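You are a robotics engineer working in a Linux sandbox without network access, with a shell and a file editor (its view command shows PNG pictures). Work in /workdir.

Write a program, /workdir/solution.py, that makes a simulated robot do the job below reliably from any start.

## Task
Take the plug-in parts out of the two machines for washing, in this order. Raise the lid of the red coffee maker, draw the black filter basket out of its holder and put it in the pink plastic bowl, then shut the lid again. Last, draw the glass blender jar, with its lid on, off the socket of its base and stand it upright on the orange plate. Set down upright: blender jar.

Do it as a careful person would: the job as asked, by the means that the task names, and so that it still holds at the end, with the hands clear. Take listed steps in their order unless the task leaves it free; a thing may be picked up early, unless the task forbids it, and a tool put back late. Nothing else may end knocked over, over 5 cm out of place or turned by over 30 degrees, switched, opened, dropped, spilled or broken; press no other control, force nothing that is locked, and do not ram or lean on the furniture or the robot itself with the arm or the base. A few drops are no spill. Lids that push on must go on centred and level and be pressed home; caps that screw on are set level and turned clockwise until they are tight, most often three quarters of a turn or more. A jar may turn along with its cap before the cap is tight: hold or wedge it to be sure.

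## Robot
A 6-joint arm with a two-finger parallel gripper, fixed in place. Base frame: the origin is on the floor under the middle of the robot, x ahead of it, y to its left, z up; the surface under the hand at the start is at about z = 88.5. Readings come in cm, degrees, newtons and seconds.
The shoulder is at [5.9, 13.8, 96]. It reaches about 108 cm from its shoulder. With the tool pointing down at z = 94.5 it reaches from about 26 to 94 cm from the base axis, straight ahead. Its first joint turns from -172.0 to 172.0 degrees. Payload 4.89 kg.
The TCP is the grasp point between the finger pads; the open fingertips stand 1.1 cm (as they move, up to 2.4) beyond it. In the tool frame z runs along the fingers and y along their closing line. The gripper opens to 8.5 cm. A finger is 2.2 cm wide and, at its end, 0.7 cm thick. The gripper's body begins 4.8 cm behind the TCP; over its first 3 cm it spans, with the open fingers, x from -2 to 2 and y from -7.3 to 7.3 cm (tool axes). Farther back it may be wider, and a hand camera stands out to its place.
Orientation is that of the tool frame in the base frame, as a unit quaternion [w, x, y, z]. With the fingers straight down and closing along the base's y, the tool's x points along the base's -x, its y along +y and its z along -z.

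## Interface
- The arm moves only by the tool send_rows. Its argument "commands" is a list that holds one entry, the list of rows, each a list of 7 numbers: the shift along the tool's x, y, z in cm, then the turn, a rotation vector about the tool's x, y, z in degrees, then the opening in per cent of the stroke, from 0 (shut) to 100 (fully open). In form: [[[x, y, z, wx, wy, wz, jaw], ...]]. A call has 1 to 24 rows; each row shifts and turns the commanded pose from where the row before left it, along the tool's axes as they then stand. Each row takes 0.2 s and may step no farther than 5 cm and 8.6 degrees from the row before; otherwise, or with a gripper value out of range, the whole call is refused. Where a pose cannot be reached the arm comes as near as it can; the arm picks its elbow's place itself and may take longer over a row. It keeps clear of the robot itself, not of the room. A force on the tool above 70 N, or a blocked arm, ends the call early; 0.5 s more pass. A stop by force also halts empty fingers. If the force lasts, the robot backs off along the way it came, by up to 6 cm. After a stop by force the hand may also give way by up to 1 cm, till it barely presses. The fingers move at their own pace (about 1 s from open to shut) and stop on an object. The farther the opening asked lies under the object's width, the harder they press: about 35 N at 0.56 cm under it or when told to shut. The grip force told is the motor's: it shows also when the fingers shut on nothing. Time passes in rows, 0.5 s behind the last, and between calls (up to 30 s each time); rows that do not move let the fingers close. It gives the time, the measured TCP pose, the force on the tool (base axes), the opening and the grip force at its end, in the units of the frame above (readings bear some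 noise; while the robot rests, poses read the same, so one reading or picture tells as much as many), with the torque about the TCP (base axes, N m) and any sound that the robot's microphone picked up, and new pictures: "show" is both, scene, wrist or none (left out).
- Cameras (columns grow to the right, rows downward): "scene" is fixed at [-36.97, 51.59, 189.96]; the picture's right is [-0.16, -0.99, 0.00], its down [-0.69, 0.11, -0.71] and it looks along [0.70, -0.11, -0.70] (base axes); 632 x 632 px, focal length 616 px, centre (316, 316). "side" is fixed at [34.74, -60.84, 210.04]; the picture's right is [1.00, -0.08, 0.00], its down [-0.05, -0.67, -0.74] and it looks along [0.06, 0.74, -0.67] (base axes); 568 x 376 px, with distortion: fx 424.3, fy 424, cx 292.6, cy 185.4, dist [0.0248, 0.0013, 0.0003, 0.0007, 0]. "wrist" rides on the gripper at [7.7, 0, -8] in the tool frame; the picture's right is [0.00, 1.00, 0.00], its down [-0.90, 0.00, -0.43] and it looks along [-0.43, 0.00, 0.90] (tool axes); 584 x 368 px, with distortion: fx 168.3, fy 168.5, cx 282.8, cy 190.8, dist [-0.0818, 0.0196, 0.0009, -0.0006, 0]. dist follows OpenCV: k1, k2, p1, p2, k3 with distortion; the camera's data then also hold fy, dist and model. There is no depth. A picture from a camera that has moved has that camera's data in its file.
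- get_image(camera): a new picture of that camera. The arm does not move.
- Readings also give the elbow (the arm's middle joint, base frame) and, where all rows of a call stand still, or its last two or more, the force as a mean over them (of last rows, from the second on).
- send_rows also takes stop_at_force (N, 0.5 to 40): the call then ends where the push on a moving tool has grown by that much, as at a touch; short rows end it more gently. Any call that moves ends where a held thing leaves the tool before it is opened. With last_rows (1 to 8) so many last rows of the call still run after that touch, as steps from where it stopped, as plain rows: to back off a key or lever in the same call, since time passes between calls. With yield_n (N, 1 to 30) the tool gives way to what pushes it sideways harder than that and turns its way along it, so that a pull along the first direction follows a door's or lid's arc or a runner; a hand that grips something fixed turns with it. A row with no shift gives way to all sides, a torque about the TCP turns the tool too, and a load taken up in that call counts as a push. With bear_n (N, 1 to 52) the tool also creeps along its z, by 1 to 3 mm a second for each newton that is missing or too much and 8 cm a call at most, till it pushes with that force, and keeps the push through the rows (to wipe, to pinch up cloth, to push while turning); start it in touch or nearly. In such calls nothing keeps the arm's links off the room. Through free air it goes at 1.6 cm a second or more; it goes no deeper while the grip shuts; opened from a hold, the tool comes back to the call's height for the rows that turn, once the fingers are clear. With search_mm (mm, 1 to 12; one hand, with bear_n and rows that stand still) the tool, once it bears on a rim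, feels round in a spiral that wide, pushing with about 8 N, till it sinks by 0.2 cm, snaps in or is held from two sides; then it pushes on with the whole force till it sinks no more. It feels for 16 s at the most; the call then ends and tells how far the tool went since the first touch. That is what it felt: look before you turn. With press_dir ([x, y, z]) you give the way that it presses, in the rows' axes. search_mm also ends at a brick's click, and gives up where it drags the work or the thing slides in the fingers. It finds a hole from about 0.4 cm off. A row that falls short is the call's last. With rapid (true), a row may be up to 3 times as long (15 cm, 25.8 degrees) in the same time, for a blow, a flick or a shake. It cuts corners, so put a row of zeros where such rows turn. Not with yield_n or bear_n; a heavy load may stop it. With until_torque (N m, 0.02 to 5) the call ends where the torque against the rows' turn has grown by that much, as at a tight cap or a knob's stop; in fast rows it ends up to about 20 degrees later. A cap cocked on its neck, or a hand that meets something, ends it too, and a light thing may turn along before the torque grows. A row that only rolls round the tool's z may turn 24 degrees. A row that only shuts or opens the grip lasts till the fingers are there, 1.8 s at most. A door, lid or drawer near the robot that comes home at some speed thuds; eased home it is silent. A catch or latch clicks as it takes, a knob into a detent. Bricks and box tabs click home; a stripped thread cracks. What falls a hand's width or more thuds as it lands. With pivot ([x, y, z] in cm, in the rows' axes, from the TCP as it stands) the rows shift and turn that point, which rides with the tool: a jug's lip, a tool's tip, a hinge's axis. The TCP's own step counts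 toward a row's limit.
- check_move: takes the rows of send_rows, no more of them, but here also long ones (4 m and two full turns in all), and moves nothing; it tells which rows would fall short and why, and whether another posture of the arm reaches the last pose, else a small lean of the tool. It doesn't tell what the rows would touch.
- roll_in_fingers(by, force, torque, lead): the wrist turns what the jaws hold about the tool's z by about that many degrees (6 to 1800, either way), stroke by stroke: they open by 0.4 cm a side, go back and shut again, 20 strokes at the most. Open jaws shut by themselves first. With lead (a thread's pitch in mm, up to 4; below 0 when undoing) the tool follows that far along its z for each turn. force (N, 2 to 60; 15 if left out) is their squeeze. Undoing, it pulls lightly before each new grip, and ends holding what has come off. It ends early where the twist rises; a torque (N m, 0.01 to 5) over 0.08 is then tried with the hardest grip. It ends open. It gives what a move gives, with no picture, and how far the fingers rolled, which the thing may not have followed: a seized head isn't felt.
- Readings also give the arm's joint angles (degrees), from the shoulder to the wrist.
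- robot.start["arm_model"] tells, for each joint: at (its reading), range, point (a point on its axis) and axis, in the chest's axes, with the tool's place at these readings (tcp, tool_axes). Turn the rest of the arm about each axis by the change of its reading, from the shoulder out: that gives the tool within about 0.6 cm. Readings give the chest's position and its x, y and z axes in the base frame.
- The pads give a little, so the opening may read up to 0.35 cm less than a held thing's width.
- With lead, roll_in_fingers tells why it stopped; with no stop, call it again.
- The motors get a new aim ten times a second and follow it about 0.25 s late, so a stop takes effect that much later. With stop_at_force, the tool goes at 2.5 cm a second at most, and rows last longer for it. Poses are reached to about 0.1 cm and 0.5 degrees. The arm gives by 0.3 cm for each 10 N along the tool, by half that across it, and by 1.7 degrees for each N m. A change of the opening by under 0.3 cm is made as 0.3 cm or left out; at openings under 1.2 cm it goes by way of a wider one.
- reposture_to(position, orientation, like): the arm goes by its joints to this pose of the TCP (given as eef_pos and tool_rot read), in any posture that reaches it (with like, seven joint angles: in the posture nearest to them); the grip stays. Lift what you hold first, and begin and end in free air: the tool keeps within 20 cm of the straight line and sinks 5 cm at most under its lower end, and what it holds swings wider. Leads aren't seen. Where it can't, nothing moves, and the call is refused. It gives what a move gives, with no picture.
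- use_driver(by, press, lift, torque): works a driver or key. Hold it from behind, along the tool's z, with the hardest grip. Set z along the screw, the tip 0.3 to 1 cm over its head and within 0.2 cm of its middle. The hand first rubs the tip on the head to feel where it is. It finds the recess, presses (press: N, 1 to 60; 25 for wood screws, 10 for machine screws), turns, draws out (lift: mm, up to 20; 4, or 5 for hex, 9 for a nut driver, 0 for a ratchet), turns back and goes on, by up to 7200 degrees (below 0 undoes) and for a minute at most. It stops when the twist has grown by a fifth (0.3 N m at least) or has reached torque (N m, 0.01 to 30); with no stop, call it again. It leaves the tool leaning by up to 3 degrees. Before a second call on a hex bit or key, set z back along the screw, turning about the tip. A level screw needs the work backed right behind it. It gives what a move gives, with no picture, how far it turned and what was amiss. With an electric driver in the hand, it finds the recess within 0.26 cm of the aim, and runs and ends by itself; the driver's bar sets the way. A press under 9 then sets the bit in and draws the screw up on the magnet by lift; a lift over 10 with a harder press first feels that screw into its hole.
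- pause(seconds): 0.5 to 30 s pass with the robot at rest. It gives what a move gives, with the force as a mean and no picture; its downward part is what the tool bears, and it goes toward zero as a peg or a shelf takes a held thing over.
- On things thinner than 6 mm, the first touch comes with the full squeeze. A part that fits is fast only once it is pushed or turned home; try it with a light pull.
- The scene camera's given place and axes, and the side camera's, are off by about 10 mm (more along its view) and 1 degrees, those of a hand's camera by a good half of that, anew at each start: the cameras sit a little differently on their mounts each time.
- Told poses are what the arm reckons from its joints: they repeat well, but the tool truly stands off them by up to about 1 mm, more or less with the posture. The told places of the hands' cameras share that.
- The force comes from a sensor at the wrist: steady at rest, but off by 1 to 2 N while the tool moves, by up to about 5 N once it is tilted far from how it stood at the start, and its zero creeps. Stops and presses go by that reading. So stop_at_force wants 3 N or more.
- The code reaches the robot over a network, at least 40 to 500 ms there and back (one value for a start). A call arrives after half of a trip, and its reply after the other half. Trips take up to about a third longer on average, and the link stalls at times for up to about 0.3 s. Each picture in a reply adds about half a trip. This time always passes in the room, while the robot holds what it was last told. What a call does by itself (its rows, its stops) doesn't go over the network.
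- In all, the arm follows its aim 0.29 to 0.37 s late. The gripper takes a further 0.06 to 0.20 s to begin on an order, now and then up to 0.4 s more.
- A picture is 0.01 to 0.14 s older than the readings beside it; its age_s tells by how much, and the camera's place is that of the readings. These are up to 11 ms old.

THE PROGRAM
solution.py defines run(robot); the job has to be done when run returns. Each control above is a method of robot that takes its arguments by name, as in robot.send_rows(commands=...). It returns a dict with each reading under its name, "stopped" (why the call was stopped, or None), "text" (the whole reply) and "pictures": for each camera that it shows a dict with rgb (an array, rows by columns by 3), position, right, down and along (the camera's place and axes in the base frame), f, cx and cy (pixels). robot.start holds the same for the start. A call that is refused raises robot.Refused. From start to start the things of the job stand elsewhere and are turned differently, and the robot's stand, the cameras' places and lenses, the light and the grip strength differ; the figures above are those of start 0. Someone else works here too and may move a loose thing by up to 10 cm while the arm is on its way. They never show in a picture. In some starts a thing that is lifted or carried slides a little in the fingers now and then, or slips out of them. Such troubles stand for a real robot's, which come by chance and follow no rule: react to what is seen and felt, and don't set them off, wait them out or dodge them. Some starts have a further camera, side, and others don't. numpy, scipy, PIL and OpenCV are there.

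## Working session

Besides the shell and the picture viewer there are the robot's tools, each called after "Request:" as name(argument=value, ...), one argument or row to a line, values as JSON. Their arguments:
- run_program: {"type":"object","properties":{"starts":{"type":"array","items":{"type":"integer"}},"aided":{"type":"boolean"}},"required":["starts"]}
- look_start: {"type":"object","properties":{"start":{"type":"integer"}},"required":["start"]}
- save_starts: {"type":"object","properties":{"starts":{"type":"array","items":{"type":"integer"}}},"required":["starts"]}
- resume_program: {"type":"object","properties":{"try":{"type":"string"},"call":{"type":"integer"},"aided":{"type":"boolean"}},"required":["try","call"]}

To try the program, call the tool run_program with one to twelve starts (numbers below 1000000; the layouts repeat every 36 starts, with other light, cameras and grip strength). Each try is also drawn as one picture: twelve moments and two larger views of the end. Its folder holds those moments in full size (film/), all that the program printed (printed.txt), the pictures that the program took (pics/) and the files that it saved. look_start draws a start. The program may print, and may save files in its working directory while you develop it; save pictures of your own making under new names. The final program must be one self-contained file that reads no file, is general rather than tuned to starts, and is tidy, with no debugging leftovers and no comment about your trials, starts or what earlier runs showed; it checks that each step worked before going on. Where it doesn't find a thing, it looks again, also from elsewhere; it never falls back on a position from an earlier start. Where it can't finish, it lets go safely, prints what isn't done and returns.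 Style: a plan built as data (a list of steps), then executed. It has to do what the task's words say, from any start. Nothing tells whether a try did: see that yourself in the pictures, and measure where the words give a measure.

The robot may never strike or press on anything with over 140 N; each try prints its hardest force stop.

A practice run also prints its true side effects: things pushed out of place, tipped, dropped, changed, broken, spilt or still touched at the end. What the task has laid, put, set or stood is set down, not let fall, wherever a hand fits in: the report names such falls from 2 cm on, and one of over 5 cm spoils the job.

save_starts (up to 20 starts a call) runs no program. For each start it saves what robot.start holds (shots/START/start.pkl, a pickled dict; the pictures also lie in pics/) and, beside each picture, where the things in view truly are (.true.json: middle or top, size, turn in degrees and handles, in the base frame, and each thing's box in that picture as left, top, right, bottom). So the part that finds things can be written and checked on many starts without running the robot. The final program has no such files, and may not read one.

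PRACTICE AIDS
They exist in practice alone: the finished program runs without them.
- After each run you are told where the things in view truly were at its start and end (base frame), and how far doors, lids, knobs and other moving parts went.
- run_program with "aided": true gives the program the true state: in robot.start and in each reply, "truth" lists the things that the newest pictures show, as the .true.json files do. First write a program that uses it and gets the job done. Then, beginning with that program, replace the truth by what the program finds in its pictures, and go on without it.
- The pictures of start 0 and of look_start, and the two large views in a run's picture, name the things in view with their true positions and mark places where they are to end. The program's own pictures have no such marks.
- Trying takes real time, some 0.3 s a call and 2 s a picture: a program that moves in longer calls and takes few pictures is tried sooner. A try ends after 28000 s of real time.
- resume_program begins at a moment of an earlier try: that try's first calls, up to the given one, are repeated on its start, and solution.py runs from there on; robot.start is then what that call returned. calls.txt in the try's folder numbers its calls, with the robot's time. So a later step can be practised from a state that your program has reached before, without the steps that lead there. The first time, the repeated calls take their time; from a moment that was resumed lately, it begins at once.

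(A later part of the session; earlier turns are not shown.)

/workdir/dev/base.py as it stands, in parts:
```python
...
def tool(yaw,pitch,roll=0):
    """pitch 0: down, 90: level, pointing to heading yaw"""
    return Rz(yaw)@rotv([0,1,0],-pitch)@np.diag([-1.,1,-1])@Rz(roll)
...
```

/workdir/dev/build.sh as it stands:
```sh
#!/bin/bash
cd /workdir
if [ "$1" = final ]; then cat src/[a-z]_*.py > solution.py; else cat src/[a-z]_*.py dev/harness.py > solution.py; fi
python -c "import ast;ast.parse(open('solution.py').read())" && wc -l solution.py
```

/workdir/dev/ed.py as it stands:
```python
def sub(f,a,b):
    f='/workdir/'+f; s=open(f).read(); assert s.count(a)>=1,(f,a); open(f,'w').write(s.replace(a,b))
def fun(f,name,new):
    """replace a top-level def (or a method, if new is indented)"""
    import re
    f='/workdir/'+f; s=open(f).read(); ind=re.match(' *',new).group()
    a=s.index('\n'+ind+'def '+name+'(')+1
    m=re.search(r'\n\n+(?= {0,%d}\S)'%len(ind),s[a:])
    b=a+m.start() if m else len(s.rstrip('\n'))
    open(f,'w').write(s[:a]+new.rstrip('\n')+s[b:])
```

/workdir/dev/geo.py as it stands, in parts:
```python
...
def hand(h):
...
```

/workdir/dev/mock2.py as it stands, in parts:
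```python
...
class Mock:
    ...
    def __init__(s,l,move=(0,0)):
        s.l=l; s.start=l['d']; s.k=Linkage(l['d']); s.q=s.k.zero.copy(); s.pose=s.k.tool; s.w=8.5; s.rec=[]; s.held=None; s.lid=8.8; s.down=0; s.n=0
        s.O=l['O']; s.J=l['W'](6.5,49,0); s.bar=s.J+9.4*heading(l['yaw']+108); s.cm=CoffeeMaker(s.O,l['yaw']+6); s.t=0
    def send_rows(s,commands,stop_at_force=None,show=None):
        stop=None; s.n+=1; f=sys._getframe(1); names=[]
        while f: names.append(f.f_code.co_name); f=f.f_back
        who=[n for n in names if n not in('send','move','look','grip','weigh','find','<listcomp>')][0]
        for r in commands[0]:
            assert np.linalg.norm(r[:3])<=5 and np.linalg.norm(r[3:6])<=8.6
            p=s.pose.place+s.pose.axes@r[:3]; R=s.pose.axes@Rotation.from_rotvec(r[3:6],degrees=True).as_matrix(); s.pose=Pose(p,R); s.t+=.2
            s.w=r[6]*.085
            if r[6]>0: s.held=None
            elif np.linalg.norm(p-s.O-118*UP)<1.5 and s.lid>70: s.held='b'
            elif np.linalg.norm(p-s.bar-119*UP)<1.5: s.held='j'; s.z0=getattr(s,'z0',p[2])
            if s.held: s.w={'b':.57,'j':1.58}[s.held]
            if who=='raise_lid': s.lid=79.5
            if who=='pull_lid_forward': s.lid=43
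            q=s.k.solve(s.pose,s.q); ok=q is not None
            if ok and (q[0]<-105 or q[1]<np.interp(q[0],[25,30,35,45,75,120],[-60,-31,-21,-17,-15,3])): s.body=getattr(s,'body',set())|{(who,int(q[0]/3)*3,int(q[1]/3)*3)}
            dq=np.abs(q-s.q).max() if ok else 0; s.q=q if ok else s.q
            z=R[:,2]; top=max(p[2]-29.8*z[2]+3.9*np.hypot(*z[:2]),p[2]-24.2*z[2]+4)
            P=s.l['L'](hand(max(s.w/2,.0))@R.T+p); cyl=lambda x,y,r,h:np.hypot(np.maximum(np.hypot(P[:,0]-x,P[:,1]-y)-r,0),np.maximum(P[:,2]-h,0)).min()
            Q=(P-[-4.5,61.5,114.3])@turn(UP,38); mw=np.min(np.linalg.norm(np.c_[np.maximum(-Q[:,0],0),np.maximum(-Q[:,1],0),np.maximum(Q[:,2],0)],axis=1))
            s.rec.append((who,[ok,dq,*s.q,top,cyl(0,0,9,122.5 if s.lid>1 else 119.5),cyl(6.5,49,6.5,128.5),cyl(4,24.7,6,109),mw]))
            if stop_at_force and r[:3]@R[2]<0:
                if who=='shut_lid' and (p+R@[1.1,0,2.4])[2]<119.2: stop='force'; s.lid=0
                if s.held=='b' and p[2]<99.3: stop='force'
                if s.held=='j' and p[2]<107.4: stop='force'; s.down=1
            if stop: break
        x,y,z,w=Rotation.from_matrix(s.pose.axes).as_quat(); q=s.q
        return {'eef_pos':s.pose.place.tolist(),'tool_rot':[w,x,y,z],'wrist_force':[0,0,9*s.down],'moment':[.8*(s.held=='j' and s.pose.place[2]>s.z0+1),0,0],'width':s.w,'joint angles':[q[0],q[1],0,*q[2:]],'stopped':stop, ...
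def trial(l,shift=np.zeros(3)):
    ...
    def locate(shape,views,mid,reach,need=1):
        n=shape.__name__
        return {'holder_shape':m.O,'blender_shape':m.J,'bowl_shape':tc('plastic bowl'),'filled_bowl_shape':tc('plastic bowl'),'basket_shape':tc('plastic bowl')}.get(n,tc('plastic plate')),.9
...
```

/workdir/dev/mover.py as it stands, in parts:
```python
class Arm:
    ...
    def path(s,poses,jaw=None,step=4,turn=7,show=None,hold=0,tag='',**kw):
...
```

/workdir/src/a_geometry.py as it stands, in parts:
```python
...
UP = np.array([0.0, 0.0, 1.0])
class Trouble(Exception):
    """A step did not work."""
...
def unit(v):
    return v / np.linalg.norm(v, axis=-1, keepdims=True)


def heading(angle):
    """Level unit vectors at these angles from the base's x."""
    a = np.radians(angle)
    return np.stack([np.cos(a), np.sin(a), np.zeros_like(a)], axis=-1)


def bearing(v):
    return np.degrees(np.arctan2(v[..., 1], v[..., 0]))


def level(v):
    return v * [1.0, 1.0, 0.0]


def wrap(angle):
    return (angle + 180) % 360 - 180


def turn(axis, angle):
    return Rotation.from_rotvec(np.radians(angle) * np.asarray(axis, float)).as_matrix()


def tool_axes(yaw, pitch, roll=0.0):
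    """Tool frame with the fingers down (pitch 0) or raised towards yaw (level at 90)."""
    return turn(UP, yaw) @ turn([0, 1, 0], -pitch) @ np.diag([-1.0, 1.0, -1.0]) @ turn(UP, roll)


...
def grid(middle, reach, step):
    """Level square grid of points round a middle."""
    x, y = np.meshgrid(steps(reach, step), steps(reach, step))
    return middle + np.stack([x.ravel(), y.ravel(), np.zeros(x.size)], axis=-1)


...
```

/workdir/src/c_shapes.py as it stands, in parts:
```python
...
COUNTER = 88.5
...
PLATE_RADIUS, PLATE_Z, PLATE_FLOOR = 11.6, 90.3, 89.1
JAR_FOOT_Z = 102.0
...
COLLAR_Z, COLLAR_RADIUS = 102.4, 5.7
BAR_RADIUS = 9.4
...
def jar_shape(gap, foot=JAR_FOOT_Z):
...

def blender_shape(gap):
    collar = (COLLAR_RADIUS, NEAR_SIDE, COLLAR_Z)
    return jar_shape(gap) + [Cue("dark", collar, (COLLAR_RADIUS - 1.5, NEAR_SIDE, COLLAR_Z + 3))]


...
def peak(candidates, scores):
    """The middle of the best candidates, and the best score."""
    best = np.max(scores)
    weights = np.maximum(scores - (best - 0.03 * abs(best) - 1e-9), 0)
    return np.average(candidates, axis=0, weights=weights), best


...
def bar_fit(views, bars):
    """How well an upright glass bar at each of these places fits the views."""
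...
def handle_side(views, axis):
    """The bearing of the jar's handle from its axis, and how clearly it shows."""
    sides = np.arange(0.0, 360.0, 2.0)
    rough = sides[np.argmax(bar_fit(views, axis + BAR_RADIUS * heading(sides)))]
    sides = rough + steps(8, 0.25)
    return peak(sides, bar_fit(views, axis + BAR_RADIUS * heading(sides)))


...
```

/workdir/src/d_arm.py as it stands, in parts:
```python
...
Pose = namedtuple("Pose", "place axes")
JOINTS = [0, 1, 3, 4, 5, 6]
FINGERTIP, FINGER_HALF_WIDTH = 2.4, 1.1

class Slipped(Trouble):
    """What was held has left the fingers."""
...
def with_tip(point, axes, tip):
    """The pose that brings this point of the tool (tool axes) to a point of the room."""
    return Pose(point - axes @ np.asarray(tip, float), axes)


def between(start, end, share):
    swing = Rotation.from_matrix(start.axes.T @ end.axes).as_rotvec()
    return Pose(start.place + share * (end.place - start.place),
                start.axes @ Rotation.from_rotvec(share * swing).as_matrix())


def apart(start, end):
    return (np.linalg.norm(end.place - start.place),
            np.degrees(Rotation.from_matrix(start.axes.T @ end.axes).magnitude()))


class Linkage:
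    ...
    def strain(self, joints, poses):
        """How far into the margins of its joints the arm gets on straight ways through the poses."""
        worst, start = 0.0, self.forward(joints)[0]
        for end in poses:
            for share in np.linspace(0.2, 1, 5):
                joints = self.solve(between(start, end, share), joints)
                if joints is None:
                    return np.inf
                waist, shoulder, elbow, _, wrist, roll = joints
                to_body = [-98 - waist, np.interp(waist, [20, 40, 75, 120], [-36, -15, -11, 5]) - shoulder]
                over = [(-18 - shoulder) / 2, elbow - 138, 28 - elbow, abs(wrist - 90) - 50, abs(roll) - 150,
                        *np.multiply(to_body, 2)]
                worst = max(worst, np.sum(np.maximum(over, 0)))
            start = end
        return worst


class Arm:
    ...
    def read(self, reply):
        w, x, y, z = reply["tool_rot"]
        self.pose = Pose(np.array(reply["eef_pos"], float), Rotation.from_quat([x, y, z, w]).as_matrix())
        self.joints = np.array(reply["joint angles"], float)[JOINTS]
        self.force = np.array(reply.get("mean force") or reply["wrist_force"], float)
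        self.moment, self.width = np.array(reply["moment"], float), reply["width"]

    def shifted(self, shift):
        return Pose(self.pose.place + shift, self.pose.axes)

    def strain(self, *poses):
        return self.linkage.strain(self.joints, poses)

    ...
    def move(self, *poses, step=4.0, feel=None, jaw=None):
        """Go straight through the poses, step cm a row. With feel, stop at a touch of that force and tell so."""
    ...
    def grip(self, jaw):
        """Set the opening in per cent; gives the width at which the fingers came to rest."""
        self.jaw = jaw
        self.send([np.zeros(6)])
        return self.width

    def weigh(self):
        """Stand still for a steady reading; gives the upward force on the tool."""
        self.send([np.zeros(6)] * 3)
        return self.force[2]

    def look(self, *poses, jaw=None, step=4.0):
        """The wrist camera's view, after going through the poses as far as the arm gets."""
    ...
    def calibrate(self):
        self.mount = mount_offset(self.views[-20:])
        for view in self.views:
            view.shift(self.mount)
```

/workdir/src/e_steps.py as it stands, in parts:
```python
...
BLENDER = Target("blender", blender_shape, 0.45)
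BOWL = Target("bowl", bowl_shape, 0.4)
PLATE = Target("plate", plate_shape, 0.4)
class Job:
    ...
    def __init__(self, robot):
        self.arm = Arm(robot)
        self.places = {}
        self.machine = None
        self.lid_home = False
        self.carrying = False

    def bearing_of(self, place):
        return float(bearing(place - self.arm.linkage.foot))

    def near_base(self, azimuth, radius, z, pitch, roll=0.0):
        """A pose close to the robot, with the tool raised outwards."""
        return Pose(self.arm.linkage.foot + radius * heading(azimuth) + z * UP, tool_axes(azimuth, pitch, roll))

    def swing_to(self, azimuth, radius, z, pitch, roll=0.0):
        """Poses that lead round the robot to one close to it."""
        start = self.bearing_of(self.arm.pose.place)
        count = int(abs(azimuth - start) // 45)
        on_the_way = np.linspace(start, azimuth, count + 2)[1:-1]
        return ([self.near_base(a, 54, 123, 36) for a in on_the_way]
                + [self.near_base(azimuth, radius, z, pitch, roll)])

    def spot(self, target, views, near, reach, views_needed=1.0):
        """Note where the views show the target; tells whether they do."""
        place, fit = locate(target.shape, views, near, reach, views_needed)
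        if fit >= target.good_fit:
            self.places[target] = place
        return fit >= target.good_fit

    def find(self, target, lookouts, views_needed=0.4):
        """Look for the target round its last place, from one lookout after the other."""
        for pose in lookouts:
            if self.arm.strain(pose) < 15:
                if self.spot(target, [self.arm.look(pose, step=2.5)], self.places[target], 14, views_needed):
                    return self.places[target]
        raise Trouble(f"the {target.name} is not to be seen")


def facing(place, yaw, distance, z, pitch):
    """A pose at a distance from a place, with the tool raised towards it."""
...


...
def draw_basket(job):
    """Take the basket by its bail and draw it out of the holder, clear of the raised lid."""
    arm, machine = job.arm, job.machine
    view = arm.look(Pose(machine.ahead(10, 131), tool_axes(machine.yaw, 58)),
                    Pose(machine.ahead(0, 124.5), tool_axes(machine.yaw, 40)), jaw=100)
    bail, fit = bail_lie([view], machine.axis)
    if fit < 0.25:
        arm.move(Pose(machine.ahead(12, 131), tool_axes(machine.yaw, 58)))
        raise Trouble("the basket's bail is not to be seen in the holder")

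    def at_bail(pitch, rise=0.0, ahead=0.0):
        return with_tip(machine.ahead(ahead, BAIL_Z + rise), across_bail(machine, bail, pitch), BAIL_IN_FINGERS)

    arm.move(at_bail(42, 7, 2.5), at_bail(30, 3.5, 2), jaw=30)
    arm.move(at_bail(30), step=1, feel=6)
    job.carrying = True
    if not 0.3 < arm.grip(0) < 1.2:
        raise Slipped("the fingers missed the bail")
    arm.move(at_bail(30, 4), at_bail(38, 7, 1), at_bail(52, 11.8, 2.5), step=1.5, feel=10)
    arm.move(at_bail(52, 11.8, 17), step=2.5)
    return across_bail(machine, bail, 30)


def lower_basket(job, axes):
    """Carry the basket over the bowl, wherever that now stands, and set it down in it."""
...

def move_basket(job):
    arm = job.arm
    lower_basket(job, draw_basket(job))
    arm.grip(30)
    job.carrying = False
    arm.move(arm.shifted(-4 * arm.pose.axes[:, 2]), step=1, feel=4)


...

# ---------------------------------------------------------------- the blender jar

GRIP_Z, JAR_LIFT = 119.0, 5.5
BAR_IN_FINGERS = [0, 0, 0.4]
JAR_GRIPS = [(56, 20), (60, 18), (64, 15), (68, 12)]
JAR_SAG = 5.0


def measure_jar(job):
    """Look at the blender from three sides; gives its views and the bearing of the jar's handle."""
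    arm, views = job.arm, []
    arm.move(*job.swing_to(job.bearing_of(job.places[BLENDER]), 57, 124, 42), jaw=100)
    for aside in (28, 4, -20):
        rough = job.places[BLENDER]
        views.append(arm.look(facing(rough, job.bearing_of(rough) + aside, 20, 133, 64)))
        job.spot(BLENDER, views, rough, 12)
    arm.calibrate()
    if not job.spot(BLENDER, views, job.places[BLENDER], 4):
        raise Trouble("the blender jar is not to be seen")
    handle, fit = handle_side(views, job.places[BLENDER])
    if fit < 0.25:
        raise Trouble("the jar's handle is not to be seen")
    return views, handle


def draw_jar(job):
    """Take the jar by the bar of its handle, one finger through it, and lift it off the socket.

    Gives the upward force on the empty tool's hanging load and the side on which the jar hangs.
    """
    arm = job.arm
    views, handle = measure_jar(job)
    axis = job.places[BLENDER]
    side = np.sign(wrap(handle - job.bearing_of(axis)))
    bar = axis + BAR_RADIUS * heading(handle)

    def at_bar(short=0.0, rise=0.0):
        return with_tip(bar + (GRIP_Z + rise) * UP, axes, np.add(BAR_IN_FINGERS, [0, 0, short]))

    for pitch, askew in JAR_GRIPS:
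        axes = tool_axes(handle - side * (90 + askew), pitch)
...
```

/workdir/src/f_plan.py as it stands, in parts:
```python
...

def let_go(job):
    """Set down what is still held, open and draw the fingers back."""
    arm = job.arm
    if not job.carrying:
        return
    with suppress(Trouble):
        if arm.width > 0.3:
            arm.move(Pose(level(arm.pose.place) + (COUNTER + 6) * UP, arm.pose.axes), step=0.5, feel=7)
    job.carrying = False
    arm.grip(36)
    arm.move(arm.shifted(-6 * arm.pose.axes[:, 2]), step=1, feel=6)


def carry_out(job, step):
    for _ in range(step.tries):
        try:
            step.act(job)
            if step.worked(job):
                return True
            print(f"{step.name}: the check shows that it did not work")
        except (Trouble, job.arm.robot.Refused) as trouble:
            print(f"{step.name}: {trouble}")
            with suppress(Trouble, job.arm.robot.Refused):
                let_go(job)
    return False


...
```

```bash
cd /workdir; cp -r src dev/src_pinch; python - <<'E'
s=open('src/e_steps.py').read()
a=s.index("# ---------------------------------------------------------------- the blender jar")
s=s[:a]+'''# ---------------------------------------------------------------- the blender jar

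# The jar is too heavy to be pinched by its handle. Both fingers go through the handle, one above
# the other, and spread: the jar then hangs on the upper finger and leans against the lower one.
HOOK_Z, HOOK_PITCH, HOOK_SKEW = 117.4, 88, 3
HOOK_INSIDE_BAR, HOOK_DEPTH, HOOK_SLACK = 2.3, 0.7, 0.4
SLIM_JAW, SPREAD_JAW = 30, 75
FREE_LEAN, LOADED_LEAN = 3, 7.5
JAR_WEIGHT, JAR_MOMENT, JAR_LIFT = 9.4, 0.55, 4.5
GENTLY = 1.5


def look_at_plate(job):
    """See the plate again with an empty hand."""
    azimuth = job.bearing_of(job.places[PLATE])
    job.arm.move(*job.swing_to(azimuth, 50, 120, 12), jaw=100)
    job.find(PLATE, [job.near_base(azimuth + aside, radius, 120, pitch)
                     for aside, radius, pitch in ((0, 48, 8), (-20, 52, 22), (20, 52, 22), (0, 48, -10))], 0.6)


def measure_jar(job):
    """Look at the blender from three sides; gives its views and the bearing of the jar's handle."""
    arm, views = job.arm, []
    arm.move(*job.swing_to(job.bearing_of(job.places[BLENDER]), 57, 124, 42), jaw=100)
    for aside in (28, 4, -20):
        rough = job.places[BLENDER]
        views.append(arm.look(facing(rough, job.bearing_of(rough) + aside, 20, 133, 64)))
        job.spot(BLENDER, views, rough, 12)
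    arm.calibrate()
    if not job.spot(BLENDER, views, job.places[BLENDER], 4):
        raise Trouble("the blender jar is not to be seen")
    handle, fit = handle_side(views, job.places[BLENDER])
    if fit < 0.25:
        raise Trouble("the jar's handle is not to be seen")
    return views, handle


def roll_of(axes):
    """+1 if the rolled tool has its camera on the left, -1 if on the right."""
    return np.sign(np.cross(axes[:, 2], axes[:, 0])[2])


def hook_jar(job):
    """Put the fingers through the jar's handle and spread them; gives the load as it will hang."""
    arm = job.arm
    views, handle = measure_jar(job)
    side = np.sign(wrap(handle - job.bearing_of(job.places[BLENDER])))
    yaw = handle - side * (90 - HOOK_SKEW)
    bar = job.places[BLENDER] + BAR_RADIUS * heading(handle)

    def in_handle(depth, rise=0.0, lean=FREE_LEAN):
        place = bar - HOOK_INSIDE_BAR * heading(handle) + depth * heading(yaw) + (HOOK_Z + rise) * UP
        return Pose(place, tool_axes(yaw, HOOK_PITCH, side * (90 - lean)))

    arm.move(in_handle(-17, 6), jaw=SLIM_JAW)
    for depth in (-12, -6):
        views.append(arm.look(in_handle(depth), step=2.5))
        bars = grid(bar, 1.0, 0.05)
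        bar, _ = peak(bars, bar_fit(views, bars))
    if bar_fit(views[-1:], bar[None])[0] < 0.15:
        arm.move(in_handle(-17, 6), step=2.5)
        raise Trouble("the jar's handle is not where it was")
    arm.move(in_handle(-5), step=1)
    if arm.move(in_handle(-0.3), step=0.4, feel=5) and apart(arm.pose, in_handle(-0.3))[0] > 1:
        arm.move(in_handle(-8), in_handle(-17, 6), step=1.5)
        raise Trouble("the fingers met the jar's handle")
    arm.grip(SPREAD_JAW)
    job.let_go = leave_handle
    hooked = in_handle(HOOK_DEPTH, HOOK_SLACK, LOADED_LEAN)
    arm.move(in_handle(HOOK_DEPTH), step=0.3, feel=6)
    foot = bar - BAR_RADIUS * heading(handle) + JAR_FOOT_Z * UP
    return Load(hooked.axes, hooked.axes.T @ (foot - hooked.place)), foot


def draw_jar(job):
    """Lift the jar straight off its socket and draw it away from the blender's base."""
    arm = job.arm
    jar, foot = hook_jar(job)
    arm.weigh()
    job.unloaded = arm.pose.axes.T @ arm.moment
    arm.move(jar.at(foot), step=0.2, feel=25)
    if arm.move(jar.at(foot + JAR_LIFT * UP), step=0.4, feel=25):
        raise Trouble("the jar does not come off its socket")
    check_jar_hangs(job)
    arm.move(arm.shifted(-16 * unit(level(jar.axes[:, 2]))), step=GENTLY)
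    job.let_go = put_jar_aside
    return jar


def check_jar_hangs(job):
    """The hanging jar twists the hand; gives the upward force on the tool."""
    arm = job.arm
    force = arm.weigh()
    if np.linalg.norm(arm.pose.axes.T @ arm.moment - job.unloaded) < JAR_MOMENT / 2:
        job.let_go = leave_handle
        raise Slipped("the jar is not on the fingers")
    return force


def jar_over(job, jar, heights, ahead=0.0, aside=0.0):
    """Poses with the jar at these heights over the plate, turned to suit the arm and to spare the bowl."""
    def poses(swing):
        turned = jar.swung(swing)
        forward, outward = unit(level(turned.axes[:, 2])), unit(level(turned.axes[:, 0]))
        place = job.places[PLATE] + ahead * forward + aside * outward
        return [turned.at(place + (PLATE_FLOOR + height) * UP) for height in heights]

    def cost(swing):
        way = poses(swing)
        wrist = way[-1].place - WRIST_BEHIND * way[-1].axes[:, 2]
        to_bowl = np.linalg.norm(level(wrist) - job.places[BOWL]) if min(heights) < 10 else np.inf
        turning = apart(job.arm.pose, way[0])[1]
        return job.arm.strain(*way) + 2 * max(28 - to_bowl, 0) + turning / 10

    return poses(min(range(-90, 46, 5), key=cost))


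def find_plate_past_jar(job, jar):
    lookouts = (jar_over(job, jar, [13], ahead, aside)[0]
                for ahead, aside in ((-10, -3), (-2, -13), (-20, -12), (-16, 6), (6, -6), (-8, -24)))
    job.find(PLATE, lookouts, 0.3, GENTLY)


def plate_is_under_jar(job):
    """Whether the plate still shows where it was last seen."""
    aim = job.places[PLATE]
    return job.spot(PLATE, [job.arm.look()], aim, 14, 0.2) and np.linalg.norm(job.places[PLATE] - aim) < 1.5


def land_jar(job):
    """Go down until the jar touches, and on until its weight has left the fingers."""
    arm = job.arm
    hanging = check_jar_hangs(job)
    lowest = COUNTER + HOOK_Z - JAR_FOOT_Z - 0.5
    arm.move(Pose(level(arm.pose.place) + lowest * UP, arm.pose.axes), step=0.25, feel=5)
    while arm.weigh() - hanging < 0.8 * JAR_WEIGHT and arm.pose.place[2] > lowest:
        arm.move(arm.shifted(-0.2 * UP))


def lower_jar(job, jar):
    """Carry the jar over the plate, wherever that now stands, and set it down on it."""
    arm = job.arm
    for _ in range(4):
        find_plate_past_jar(job, jar)
        high, low, _ = jar_over(job, jar, [13, 4, 0])
        arm.move(high, low, step=GENTLY)
        if plate_is_under_jar(job):
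            land_jar(job)
            if plate_is_under_jar(job):
                return
            arm.move(low, step=0.4)
        arm.move(high, step=GENTLY)
    raise Trouble("the plate does not stay under the jar")


def leave_handle(job):
    """Bring the fingers together and draw them out of the standing jar's handle."""
    arm = job.arm
    job.let_go = None
    side, forward = roll_of(arm.pose.axes), unit(level(arm.pose.axes[:, 2]))
    upright = tool_axes(bearing(forward), HOOK_PITCH, side * (90 - FREE_LEAN))
    outward = side * np.cross(UP, forward)
    arm.move(Pose(arm.pose.place - 0.3 * UP - 0.7 * forward, upright), step=0.3, feel=6)
    arm.grip(SLIM_JAW)
    out = arm.shifted(-5.5 * forward)
    for nudge in (0.3, -0.6, 0.3):
        if not arm.move(out, step=0.4, feel=4):
            break
        arm.move(arm.shifted(0.2 * forward + nudge * outward), step=0.3)
        out = Pose(out.place + nudge * outward, out.axes)
    else:
        raise Trouble("the fingers do not come out of the jar's handle")
    arm.move(arm.shifted(4 * outward + 3 * UP), step=1, feel=5)


def put_jar_aside(job):
    land_jar(job)
    leave_handle(job)


def move_jar(job):
    lower_jar(job, draw_jar(job))
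    leave_handle(job)


def jar_is_on_plate(job):
    arm, plate, views = job.arm, job.places[PLATE], []
    yaw, side = bearing(arm.pose.axes[:, 2]), roll_of(arm.pose.axes)
    above = level(arm.pose.place) + 3 * heading(yaw + side * 90)
    arm.move(Pose(above + 120 * UP, tool_axes(yaw, 65, side * 87)), step=2.5)
    for z, pitch in ((124, 45), (130, 30), (120, 55)):
        views.append(arm.look(Pose(above + z * UP, tool_axes(yaw - side * 20, pitch, side * 60)), jaw=SLIM_JAW))
        jar, fit = locate(standing_jar_shape, views, plate, 8)
        if fit > 0.3 and job.spot(PLATE, views, plate, 8, 0.4):
            return np.linalg.norm(jar - job.places[PLATE]) < PLATE_RADIUS - COLLAR_RADIUS
    return False


'''
open('src/e_steps.py','w').write(s)
import sys; sys.path.insert(0,'dev')
from ed import *
sub('src/e_steps.py',"        self.carrying = False\n","        self.unloaded = np.zeros(3)\n        self.let_go = None\n")
sub('src/e_steps.py','''    def find(self, target, lookouts, views_needed=0.4):''','''    def find(self, target, lookouts, views_needed=0.4, step=2.5):''')
sub('src/e_steps.py','''self.arm.look(pose, step=2.5)''','''self.arm.look(pose, step=step)''')
sub('src/e_steps.py',"    job.carrying = True\n    if not 0.3","    job.let_go = put_basket_aside\n    if not 0.3")
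sub('src/e_steps.py','''def move_basket(job):
    arm = job.arm
    lower_basket(job, draw_basket(job))
    arm.grip(30)
    job.carrying = False
    arm.move(arm.shifted(-4 * arm.pose.axes[:, 2]), step=1, feel=4)
''','''def leave_bail(job):
    arm = job.arm
    job.let_go = None
    arm.grip(30)
    arm.move(arm.shifted(-4 * arm.pose.axes[:, 2]), step=1, feel=4)


def put_basket_aside(job):
    arm = job.arm
    if arm.grip(0) > 0.3:
        arm.move(Pose(level(arm.pose.place) + (COUNTER + 6) * UP, arm.pose.axes), step=0.5, feel=5)
    leave_bail(job)


def move_basket(job):
    lower_basket(job, draw_basket(job))
    leave_bail(job)
''')
sub('src/c_shapes.py','def blender_shape(gap):','def standing_jar_shape(gap):\n    return jar_shape(gap, PLATE_FLOOR)\n\n\ndef blender_shape(gap):')
sub('src/d_arm.py','FINGERTIP, FINGER_HALF_WIDTH = 2.4, 1.1','FINGERTIP, FINGER_HALF_WIDTH, WRIST_BEHIND = 2.4, 1.1, 24.2')
sub('src/d_arm.py','def between(start, end, share):','''class Load(namedtuple("Load", "axes foot")):
    """A thing in the hand: the tool's axes in which it is upright, and its foot in those axes."""

    def at(self, point):
        return with_tip(point, self.axes, self.foot)

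    def swung(self, angle):
        return Load(turn(UP, angle) @ self.axes, self.foot)


def between(start, end, share):''')
sub('src/d_arm.py','waist, shoulder, elbow, _, wrist, roll = joints','waist, shoulder, elbow, tilt, wrist, roll = joints')
sub('src/d_arm.py','elbow - 138, 28 - elbow, abs(wrist - 90) - 50, abs(roll) - 150,','(elbow - 138) / 2, 28 - elbow, tilt - 262, abs(wrist - 90) - 50, abs(roll) - 150,')
s=open('src/f_plan.py').read()
a=s.index('def let_go'); b=s.index('def carry_out')
s=s[:a]+s[b:]
s=s.replace('''            with suppress(Trouble, job.arm.robot.Refused):
                let_go(job)''','''            if job.let_go:
                with suppress(Trouble, job.arm.robot.Refused):
                    job.let_go(job)''')
open('src/f_plan.py','w').write(s)
E
dev/build.sh
cd dev; python - <<'E'
from ed import *
sub('dev/mock2.py',"""            elif np.linalg.norm(p-s.bar-119*UP)<1.5: s.held='j'; s.z0=getattr(s,'z0',p[2])
            if s.held: s.w={'b':.57,'j':1.58}[s.held]""","""            if s.held: s.w=.57
            if r[6]==75 and (s.hook or np.linalg.norm(p-s.bar-117.4*UP)<3): s.hook=1
            else: s.hook=0""")
sub('dev/mock2.py',"s.down=0;","s.down=0; s.hook=0; s.P=level(np.array(l['th']['plastic plate']['centre']));")
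sub('dev/mock2.py',"if s.held=='j' and p[2]<107.4: stop='force'; s.down=1","if s.hook and p[2]<104.9 and who=='land_jar': stop='force'")
sub('dev/mock2.py',"'wrist_force':[0,0,9*s.down],'moment':[.8*(s.held=='j' and s.pose.place[2]>s.z0+1),0,0]","'wrist_force':[0,0,-9.4*hang],'moment':[.55*hang,0,0]")
sub('dev/mock2.py',"        x,y,z,w=Rot","        hang=s.hook and s.pose.place[2]>104.9 and (s.pose.place[2]>117.8 or np.linalg.norm(level(s.pose.place)-s.bar)>5)\n        x,y,z,w=Rot")
sub('dev/mock2.py',"'<listcomp>')","'<listcomp>','check_jar_hangs')")
sub('dev/mock2.py',"if ok and (q[0]<-105 or","if ok and (q[0]<-105 or (q[4]>151 and q[3]>243) or q[2]>160 or")
E
time python mock2.py
```

```text
1109 solution.py
2 [] [] [('jar_is_on_plate', 93, -9), ('jar_is_on_plate', 93, -6)]
11 [] [] [('jar_is_on_plate', 36, -21), ('jar_is_on_plate', 36, -18)]
16 [] [] [('jar_is_on_plate', 60, -15)]
calls 103 t 101.6000000000009
                       dq, q1 q2 q3 q4 q5 q6 ranges, top, clear cm/blender/moka/microwave
                survey  16  -79..19    -29..12     47..116    41..152    63..90    -75..17   173.4 [ 8.8 17.1 10.1 23.8]
  measure_coffee_maker  14 -105..41    -28..9      89..113   104..162    40..110   -61..16   150.2 [ 5.4 21.9 22.8 24.1]
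             raise_lid  19  -98..27    -10..35     53..130   151..209    38..74    -33..-3   146.0 [ 0.  36.5 22.8 57.2]
               see_lid  13  -99..23    -17..25     70..112   143..187    34..69    -33..-4   147.5 [ 6.2 37.3 28.2 58. ]
           draw_basket  13  -98..26    -14..35     42..106   103..174    36..78    -37..71   151.3 [ 0.  34.4 19.2 53.3]
          lower_basket   9  -98..11    -35..16     73..137    71..155    46..114   -32..141  151.0 [ 7.7 32.2 18.5 40.1]
            leave_bail   3  -86..-14   -34..12    105..137    84..155    60..115   -35..143  130.4 [10.1 32.2 17.7 40.1]
     basket_is_in_bowl   7  -86..-15   -35..7      84..132    59..142    60..115   -35..143  147.8 [10.1 34.  19.7 41.4]
              shut_lid  13  -99..23    -30..26     68..120    65..199    38..119   -37..136  150.3 [ 0.  33.3 22.2 44.8]
      pull_lid_forward   8  -94..24     -1..42     42..106   168..191    33..63    -10..-3   146.6 [ 3.9 36.7 27.9 58.4]
         look_at_plate  12  -95..61    -20..9      92..111    91..175    37..88    -31..-10  151.9 [10.1 22.1 19.6 25.5]
           measure_jar  11  -65..70    -14..24     65..104    95..160    34..109   -46..10   150.7 [15.9 13.3 19.9 20. ]
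              hook_jar   7  -38..69     -2..59     46..117   157..222    74..106    15..87   148.7 [35.6  0.  18.4  1.5]
              draw_jar   5  -38..65     13..59     42..115   187..216    74..89     82..87   127.2 [35.5  0.  18.4  1.2]
   find_plate_past_jar   4  -37..94    -20..32     87..154   207..227    76..143    82..85   127.1 [29.2  8.8 20.6 12.1]
             lower_jar   4  -26..92    -18..36    103..153   218..251    90..141    83..85   122.8 [19.7 17.3 18.8 13.1]
    plate_is_under_jar   0  -26..83     14..41    105..150   229..262    93..133    83..84   113.8 [19.7 17.3 18.8 13.1]
              land_jar   1  -26..83     14..41    105..150   229..262    93..133    83..84   113.8 [19.7 17.3 18.8 13.1]
          leave_handle   3  -25..96     19..41    106..153   234..266    93..151    83..91   112.5 [19.8 17.4 18.9 13.2]
       jar_is_on_plate  17  -12..97    -22..29     80..146   100..236    99..151    88..131  147.8 [25.7 23.3 22.1 16.7]
real	0m33.031s
user	0m32.538s
sys	0m0.305s
```

Request:
run_program(
  starts=[3,0,9,6,2,15],
  aided=true,
)

```text
start 3: the program ran to its end; ended at 301 s after 115 calls; force stops 0; side effects: blender jar tipped; blender lid was pushed out of place; picture: runs/021_start3/film.png
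truly, at the start (base frame, cm): coffee maker lid middle [76.9, 44.1, 120.2], turned to 8.8 degrees (shut 0.0, open 82.0); filter basket middle [74.9, 41.7, 113.0], turned -39.0 degrees; plastic bowl middle [54.0, 11.0, 91.8], turned -103.0 degrees; blender jar middle [43.3, 81.8, 113.8], turned 153.0 degrees; plastic plate middle [21.6, 55.2, 89.5], turned -5.0 degrees
truly, at the end (base frame, cm): coffee maker lid middle [76.7, 44.0, 118.7], turned to -0.0 degrees (shut 0.0, open 82.0); filter basket middle [54.0, 10.9, 94.1], turned -40.0 degrees; plastic bowl middle [54.0, 11.0, 91.8], turned -103.0 degrees; blender jar middle [45.3, 61.0, 93.0], turned 75.0 degrees; plastic plate middle [21.1, 55.5, 89.5], turned -5.0 degrees; coffee cup middle [43.1, 68.4, 158.8], turned -54.0 degrees; coffee cup middle [31.6, 79.5, 158.8], turned -65.0 degrees; microwave power dial middle [22.9, 79.7, 106.3], turned to 0.0 degrees (shut 0.0, open 140.0); coffee cup middle [49.2, 77.4, 158.8], turned -68.0 degrees; coffee cup middle [40.5, 85.6, 158.8], turned -62.0 degrees; coffee cup middle [22.6, 88.1, 158.8], turned -54.0 degrees; microwave time dial middle [22.9, 79.6, 100.0], turned to -0.0 degrees (shut 0.0, open 240.0); strainer middle [61.8, 79.0, 119.1], turned -45.0 degrees; coffee cup middle [31.4, 95.0, 158.8], turned -75.0 degrees; blender dial middle [41.5, 74.2, 94.9], turned to 0.0 degrees (shut 0.0, open 120.0); side plate middle [64.7, 59.8, 156.1], turned 45.0 degrees
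truly, parts that move: coffee maker lid turns from 0 (shut) to 82 (open) degrees: 8.8 at the start, -0 to 79.2 on the way, -0 at the end; coffee maker switch slides from 0 (shut) to 3 (open) mm: -0 at the start, -0 to -0 on the way, -0 at the end; squeezer arm turns from 0 (shut) to 130 (open) degrees: 0 at the start, 0 to 0 on the way, 0 at the end; sandwich maker lid turns from 0 (shut) to 100 (open) degrees: -0 at the start, -0 to -0 on the way, -0 at the end; cutlery chest upper drawer slides from 0 (shut) to 380 (open) mm: 0 at the start, 0 to 0 on the way, 0 at the end; microwave power dial turns from 0 (shut) to 140 (open) degrees: 0 at the start, 0 to 0 on the way, 0 at the end; microwave time dial turns from 0 (shut) to 240 (open) degrees: -0 at the start, -0 to -0 on the way, -0 at the end; microwave start button slides from 0 (shut) to 3 (open) mm: -0 at the start, -0 to -0 on the way, -0 at the end
Done: find the machines, the bowl and the plate
Done: measure the coffee maker
Done: raise the coffee maker's lid
Done: put the filter basket in the bowl
Done: shut the coffee maker's lid
Done: find the plate again
stand the blender jar on the plate: the arm was stopped in row 11: the arm was blocked (forearm on something outside); the commanded pose is now the measured one
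stand the blender jar on the plate: the blender jar is not to be seen
stand the blender jar on the plate: the blender jar is not to be seen
Not done: stand the blender jar on the plate

start 0: the program ran to its end; ended at 250 s after 106 calls; force stops 0; side effects: none; picture: runs/021_start0/film.png
truly, at the start (base frame, cm): coffee maker lid middle [73.4, 54.7, 120.2], turned to 8.8 degrees (shut 0.0, open 82.0); filter basket middle [71.4, 52.3, 113.0], turned -39.0 degrees; plastic bowl middle [56.7, 11.6, 91.8], turned -127.0 degrees; blender jar middle [39.7, 92.4, 113.8], turned 153.0 degrees; plastic plate middle [17.1, 51.8, 89.5], turned -154.0 degrees; crockery cupboard middle door middle [43.7, 38.4, 178.5], turned to 70.0 degrees (shut 0.0, open 100.0)
truly, at the end (base frame, cm): coffee maker lid middle [73.2, 54.6, 118.7], turned to -0.0 degrees (shut 0.0, open 82.0); filter basket middle [56.7, 11.6, 94.1], turned -39.0 degrees; plastic bowl middle [56.7, 11.6, 91.8], turned -127.0 degrees; blender jar middle [16.2, 53.4, 101.0], turned 146.0 degrees; plastic plate middle [17.1, 51.8, 89.5], turned -154.0 degrees; blender lid middle [17.7, 52.4, 113.6], turned -34.0 degrees; blender rotor middle [17.7, 52.4, 92.7], turned to -0.0 degrees (shut 0.0, open 360.0); microwave power dial middle [19.4, 90.3, 106.3], turned to 0.0 degrees (shut 0.0, open 140.0); microwave door middle [-1.2, 94.0, 102.5], turned to 0.0 degrees (shut 0.0, open 95.0); microwave time dial middle [19.4, 90.2, 100.0], turned to -0.0 degrees (shut 0.0, open 240.0)
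truly, parts that move: coffee maker lid turns from 0 (shut) to 82 (open) degrees: 8.8 at the start, -0 to 79.3 on the way, -0 at the end; crockery cupboard middle door turns from 0 (shut) to 100 (open) degrees: 70 at the start, 70 to 70 on the way, 70 at the end; coffee maker switch slides from 0 (shut) to 3 (open) mm: -0 at the start, -0 to -0 on the way, -0 at the end; squeezer arm turns from 0 (shut) to 130 (open) degrees: 0 at the start, 0 to 0 on the way, 0 at the end; sandwich maker lid turns from 0 (shut) to 100 (open) degrees: -0 at the start, -0 to -0 on the way, -0 at the end; cutlery chest upper drawer slides from 0 (shut) to 380 (open) mm: 0 at the start, 0 to 0 on the way, 0 at the end; microwave power dial turns from 0 (shut) to 140 (open) degrees: 0 at the start, 0 to 0 on the way, 0 at the end; blender dial turns from 0 (shut) to 120 (open) degrees: 0 at the start, 0 to 0 on the way, 0 at the end
Done: find the machines, the bowl and the plate
Done: measure the coffee maker
Done: raise the coffee maker's lid
Done: put the filter basket in the bowl
Done: shut the coffee maker's lid
Done: find the plate again
Done: stand the blender jar on the plate

start 9: the program ran to its end; ended at 296 s after 114 calls; force stops 0; side effects: blender jar tipped; blender lid was pushed out of place; blender jar is still touched; picture: runs/021_start9/film.png
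truly, at the start (base frame, cm): coffee maker lid middle [44.1, -69.9, 120.2], turned to 8.8 degrees (shut 0.0, open 82.0); filter basket middle [41.7, -67.9, 113.0], turned -129.0 degrees; plastic bowl middle [14.4, -53.2, 91.8], turned 160.0 degrees; blender jar middle [81.8, -36.2, 113.8], turned 63.0 degrees; plastic plate middle [33.9, -21.8, 89.5], turned 138.0 degrees; microwave door middle [83.4, 4.7, 102.5], turned to 0.0 degrees (shut 0.0, open 95.0)
truly, at the end (base frame, cm): coffee maker lid middle [44.0, -69.6, 118.7], turned to -0.0 degrees (shut 0.0, open 82.0); filter basket middle [14.5, -53.1, 94.1], turned 133.0 degrees; plastic bowl middle [14.5, -53.1, 91.8], turned 160.0 degrees; blender jar middle [65.7, -28.4, 136.5], turned 125.0 degrees; plastic plate middle [34.0, -22.0, 89.5], turned 138.0 degrees; blender rotor middle [59.9, -34.5, 137.5], turned to 0.2 degrees (shut 0.0, open 360.0); coffee cup middle [68.4, -36.1, 158.8], turned -144.0 degrees; coffee cup middle [79.5, -24.5, 158.8], turned -155.0 degrees; microwave power dial middle [79.7, -15.9, 106.3], turned to 0.0 degrees (shut 0.0, open 140.0); coffee cup middle [85.6, -33.4, 158.8], turned -152.0 degrees; coffee cup middle [77.4, -42.2, 158.8], turned -158.0 degrees; coffee cup middle [88.1, -15.5, 158.8], turned -144.0 degrees; microwave time dial middle [79.6, -15.8, 100.0], turned to -0.0 degrees (shut 0.0, open 240.0); strainer middle [79.0, -54.8, 119.1], turned -135.0 degrees; coffee cup middle [95.0, -24.3, 158.8], turned -165.0 degrees; blender dial middle [74.2, -34.4, 94.9], turned to 0.0 degrees (shut 0.0, open 120.0)
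truly, parts that move: coffee maker lid turns from 0 (shut) to 82 (open) degrees: 8.8 at the start, -0 to 79.6 on the way, -0 at the end; microwave door turns from 0 (shut) to 95 (open) degrees: 0 at the start, 0 to 0 on the way, 0 at the end; microwave power dial turns from 0 (shut) to 140 (open) degrees: 0 at the start, 0 to 0 on the way, 0 at the end; microwave time dial turns from 0 (shut) to 240 (open) degrees: -0 at the start, -0 to -0 on the way, -0 at the end; corner cupboard right door turns from 0 (shut) to 100 (open) degrees: 0 at the start, 0 to 0 on the way, 0 at the end; blender dial turns from 0 (shut) to 120 (open) degrees: 0 at the start, 0 to 0 on the way, 0 at the end; blender rotor turns from 0 (shut) to 360 (open) degrees: 0 at the start, 0 to 0.2 on the way, 0.2 at the end; microwave start button slides from 0 (shut) to 3 (open) mm: -0 at the start, -0 to -0 on the way, -0 at the end
Done: find the machines, the bowl and the plate
Done: measure the coffee maker
Done: raise the coffee maker's lid
Done: put the filter basket in the bowl
Done: shut the coffee maker's lid
Done: find the plate again
stand the blender jar on the plate: the arm was stopped in row 5: the arm was blocked (forearm on something outside); the commanded pose is now the measured one
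stand the blender jar on the plate: the blender jar is not to be seen
stand the blender jar on the plate: the blender jar is not to be seen
Not done: stand the blender jar on the plate

start 6: the program ran to its end; ended at 270 s after 125 calls; force stops 0; side effects: none; picture: runs/021_start6/film.png
truly, at the start (base frame, cm): coffee maker lid middle [90.6, -13.2, 120.2], turned to 8.8 degrees (shut 0.0, open 82.0); filter basket middle [87.5, -13.5, 113.0], turned -84.0 degrees; plastic bowl middle [52.8, 5.0, 91.8], turned 83.0 degrees; blender jar middle [93.4, 37.3, 113.8], turned 108.0 degrees; plastic plate middle [70.1, 34.4, 89.5], turned -91.0 degrees
truly, at the end (base frame, cm): coffee maker lid middle [90.5, -13.2, 118.7], turned to -0.0 degrees (shut 0.0, open 82.0); filter basket middle [52.7, 4.9, 94.1], turned -83.0 degrees; plastic bowl middle [52.8, 5.0, 91.8], turned 83.0 degrees; blender jar middle [70.6, 36.3, 101.0], turned 111.0 degrees; plastic plate middle [70.1, 34.4, 89.5], turned -91.0 degrees; blender lid middle [71.2, 34.6, 113.6], turned -69.0 degrees; coffee cup middle [83.8, 27.8, 158.8], turned -99.0 degrees; coffee cup middle [83.6, 43.9, 158.8], turned -110.0 degrees; microwave power dial middle [77.5, 50.1, 106.3], turned to 0.0 degrees (shut 0.0, open 140.0); coffee cup middle [94.5, 29.9, 158.8], turned -113.0 degrees; coffee cup middle [94.1, 41.9, 158.8], turned -107.0 degrees; microwave time dial middle [77.5, 50.1, 100.0], turned to -0.0 degrees (shut 0.0, open 240.0); strainer middle [104.6, 22.1, 119.1], turned -90.0 degrees; blender dial middle [86.8, 33.2, 94.9], turned to 0.0 degrees (shut 0.0, open 120.0); blender rotor middle [71.2, 34.6, 92.7], turned to -0.0 degrees (shut 0.0, open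 360.0); side plate middle [93.0, 6.5, 156.1], turned 0.0 degrees
truly, parts that move: coffee maker lid turns from 0 (shut) to 82 (open) degrees: 8.8 at the start, -0 to 79.5 on the way, -0 at the end; microwave power dial turns from 0 (shut) to 140 (open) degrees: 0 at the start, 0 to 0 on the way, 0 at the end; coffee maker switch slides from 0 (shut) to 3 (open) mm: -0 at the start, -0 to -0 on the way, -0 at the end; squeezer arm turns from 0 (shut) to 130 (open) degrees: 0 at the start, 0 to 0 on the way, 0 at the end; sandwich maker lid turns from 0 (shut) to 100 (open) degrees: -0 at the start, -0 to -0 on the way, -0 at the end; blender dial turns from 0 (shut) to 120 (open) degrees: 0 at the start, 0 to 0 on the way, 0 at the end; microwave time dial turns from 0 (shut) to 240 (open) degrees: -0 at the start, -0 to -0 on the way, -0 at the end; blender rotor turns from 0 (shut) to 360 (open) degrees: 0 at the start, 0 to 0 on the way, -0 at the end
Done: find the machines, the bowl and the plate
Done: measure the coffee maker
Done: raise the coffee maker's lid
Done: put the filter basket in the bowl
Done: shut the coffee maker's lid
Done: find the plate again
stand the blender jar on the plate: the check shows that it did not work
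stand the blender jar on the plate: the blender jar is not to be seen
stand the blender jar on the plate: the blender jar is not to be seen
Not done: stand the blender jar on the plate

start 2: the program ran to its end; ended at 256 s after 116 calls; force stops 0; side effects: none; picture: runs/021_start2/film.png
truly, at the start (base frame, cm): coffee maker lid middle [73.4, 47.7, 120.2], turned to 8.8 degrees (shut 0.0, open 82.0); filter basket middle [71.4, 45.2, 113.0], turned -39.0 degrees; plastic bowl middle [39.5, 13.2, 91.8], turned -20.0 degrees; blender jar middle [39.7, 85.3, 113.8], turned 153.0 degrees; plastic plate middle [18.7, 41.5, 89.5], turned -45.0 degrees
truly, at the end (base frame, cm): coffee maker lid middle [73.2, 47.5, 118.7], turned to -0.0 degrees (shut 0.0, open 82.0); filter basket middle [39.5, 13.1, 94.1], turned 1.0 degrees; plastic bowl middle [39.5, 13.2, 91.8], turned -20.0 degrees; blender jar middle [17.6, 43.4, 101.0], turned 133.0 degrees; plastic plate middle [18.7, 41.5, 89.5], turned -45.0 degrees; blender lid middle [18.9, 42.0, 113.6], turned -47.0 degrees; blender rotor middle [18.9, 42.0, 92.7], turned to -0.0 degrees (shut 0.0, open 360.0); microwave power dial middle [19.4, 83.2, 106.3], turned to 0.0 degrees (shut 0.0, open 140.0); microwave time dial middle [19.4, 83.2, 100.0], turned to -0.0 degrees (shut 0.0, open 240.0); microwave door middle [-1.2, 86.9, 102.5], turned to 0.0 degrees (shut 0.0, open 95.0); microwave stop button middle [17.4, 84.0, 93.7], slid to -0.0 (shut 0.0, open 0.3)
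truly, parts that move: coffee maker lid turns from 0 (shut) to 82 (open) degrees: 8.8 at the start, -0 to 79.7 on the way, -0 at the end; coffee maker switch slides from 0 (shut) to 3 (open) mm: -0 at the start, -0 to -0 on the way, -0 at the end; squeezer arm turns from 0 (shut) to 130 (open) degrees: 0 at the start, 0 to 0 on the way, 0 at the end; sandwich maker lid turns from 0 (shut) to 100 (open) degrees: -0 at the start, -0 to -0 on the way, -0 at the end; cutlery chest upper drawer slides from 0 (shut) to 380 (open) mm: 0 at the start, 0 to 0 on the way, 0 at the end; microwave power dial turns from 0 (shut) to 140 (open) degrees: 0 at the start, 0 to 0 on the way, 0 at the end; microwave time dial turns from 0 (shut) to 240 (open) degrees: -0 at the start, -0 to -0 on the way, -0 at the end; microwave start button slides from 0 (shut) to 3 (open) mm: -0 at the start, -0 to -0 on the way, -0 at the end
Done: find the machines, the bowl and the plate
Done: measure the coffee maker
Done: raise the coffee maker's lid
Done: put the filter basket in the bowl
Done: shut the coffee maker's lid
Done: find the plate again
stand the blender jar on the plate: the check shows that it did not work
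stand the blender jar on the plate: the arm fell short of its goal
stand the blender jar on the plate: the arm fell short of its goal
Not done: stand the blender jar on the plate

start 15: the program ran to its end; ended at 252 s after 121 calls; force stops 0; side effects: none; picture: runs/021_start15/film.png
truly, at the start (base frame, cm): coffee maker lid middle [85.6, -13.2, 120.2], turned to 8.8 degrees (shut 0.0, open 82.0); filter basket middle [82.5, -13.5, 113.0], turned -84.0 degrees; plastic bowl middle [36.6, -27.7, 91.8], turned 91.0 degrees; blender jar middle [88.4, 37.3, 113.8], turned 108.0 degrees; plastic plate middle [43.4, -4.3, 89.5], turned 73.0 degrees; coffee carafe middle [80.8, -10.8, 99.6], turned 121.0 degrees; moka pot top middle [88.2, 10.2, 102.9], turned -30.0 degrees; coffee maker switch middle [73.8, -12.0, 90.3], slid to -0.0 (shut 0.0, open 0.3)
truly, at the end (base frame, cm): coffee maker lid middle [85.5, -13.2, 118.7], turned to -0.0 degrees (shut 0.0, open 82.0); filter basket middle [36.6, -27.7, 94.1], turned -83.0 degrees; plastic bowl middle [36.6, -27.7, 91.8], turned 91.0 degrees; blender jar middle [44.5, -3.0, 101.0], turned 56.0 degrees; plastic plate middle [43.4, -4.3, 89.5], turned 73.0 degrees; coffee cup middle [78.8, 27.8, 158.8], turned -99.0 degrees; coffee cup middle [78.6, 43.9, 158.8], turned -110.0 degrees; microwave power dial middle [72.5, 50.1, 106.3], turned to 0.0 degrees (shut 0.0, open 140.0); coffee cup middle [89.5, 29.9, 158.8], turned -113.0 degrees; coffee cup middle [89.1, 41.9, 158.8], turned -107.0 degrees; coffee cup middle [78.3, 56.3, 158.8], turned -99.0 degrees; microwave time dial middle [72.5, 50.1, 100.0], turned to -0.0 degrees (shut 0.0, open 240.0); strainer middle [99.6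, 22.1, 119.1], turned -90.0 degrees; coffee cup middle [89.4, 55.0, 158.8], turned -120.0 degrees; blender dial middle [81.8, 33.2, 94.9], turned to 0.0 degrees (shut 0.0, open 120.0); side plate middle [88.0, 6.5, 156.1], turned 0.0 degrees
truly, parts that move: coffee maker lid turns from 0 (shut) to 82 (open) degrees: 8.8 at the start, -0 to 79 on the way, -0 at the end; coffee maker switch slides from 0 (shut) to 3 (open) mm: -0 at the start, -0 to -0 on the way, -0 at the end; microwave power dial turns from 0 (shut) to 140 (open) degrees: 0 at the start, 0 to 0 on the way, 0 at the end; squeezer arm turns from 0 (shut) to 130 (open) degrees: 0 at the start, 0 to 0 on the way, 0 at the end; sandwich maker lid turns from 0 (shut) to 100 (open) degrees: -0 at the start, -0 to -0 on the way, -0 at the end; cutlery chest upper drawer slides from 0 (shut) to 380 (open) mm: 0 at the start, 0 to 0 on the way, 0 at the end; blender rotor turns from 0 (shut) to 360 (open) degrees: 0 at the start, 0 to 0 on the way, 0 at the end; blender dial turns from 0 (shut) to 120 (open) degrees: 0 at the start, 0 to 0 on the way, 0 at the end
Done: find the machines, the bowl and the plate
Done: measure the coffee maker
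Done: raise the coffee maker's lid
Done: put the filter basket in the bowl
Done: shut the coffee maker's lid
Done: find the plate again
stand the blender jar on the plate: the arm was stopped in row 3: the arm was blocked (forearm on something outside); the commanded pose is now the measured one
stand the blender jar on the plate: the blender jar is not to be seen
stand the blender jar on the plate: the blender jar is not to be seen
Not done: stand the blender jar on the plate
```

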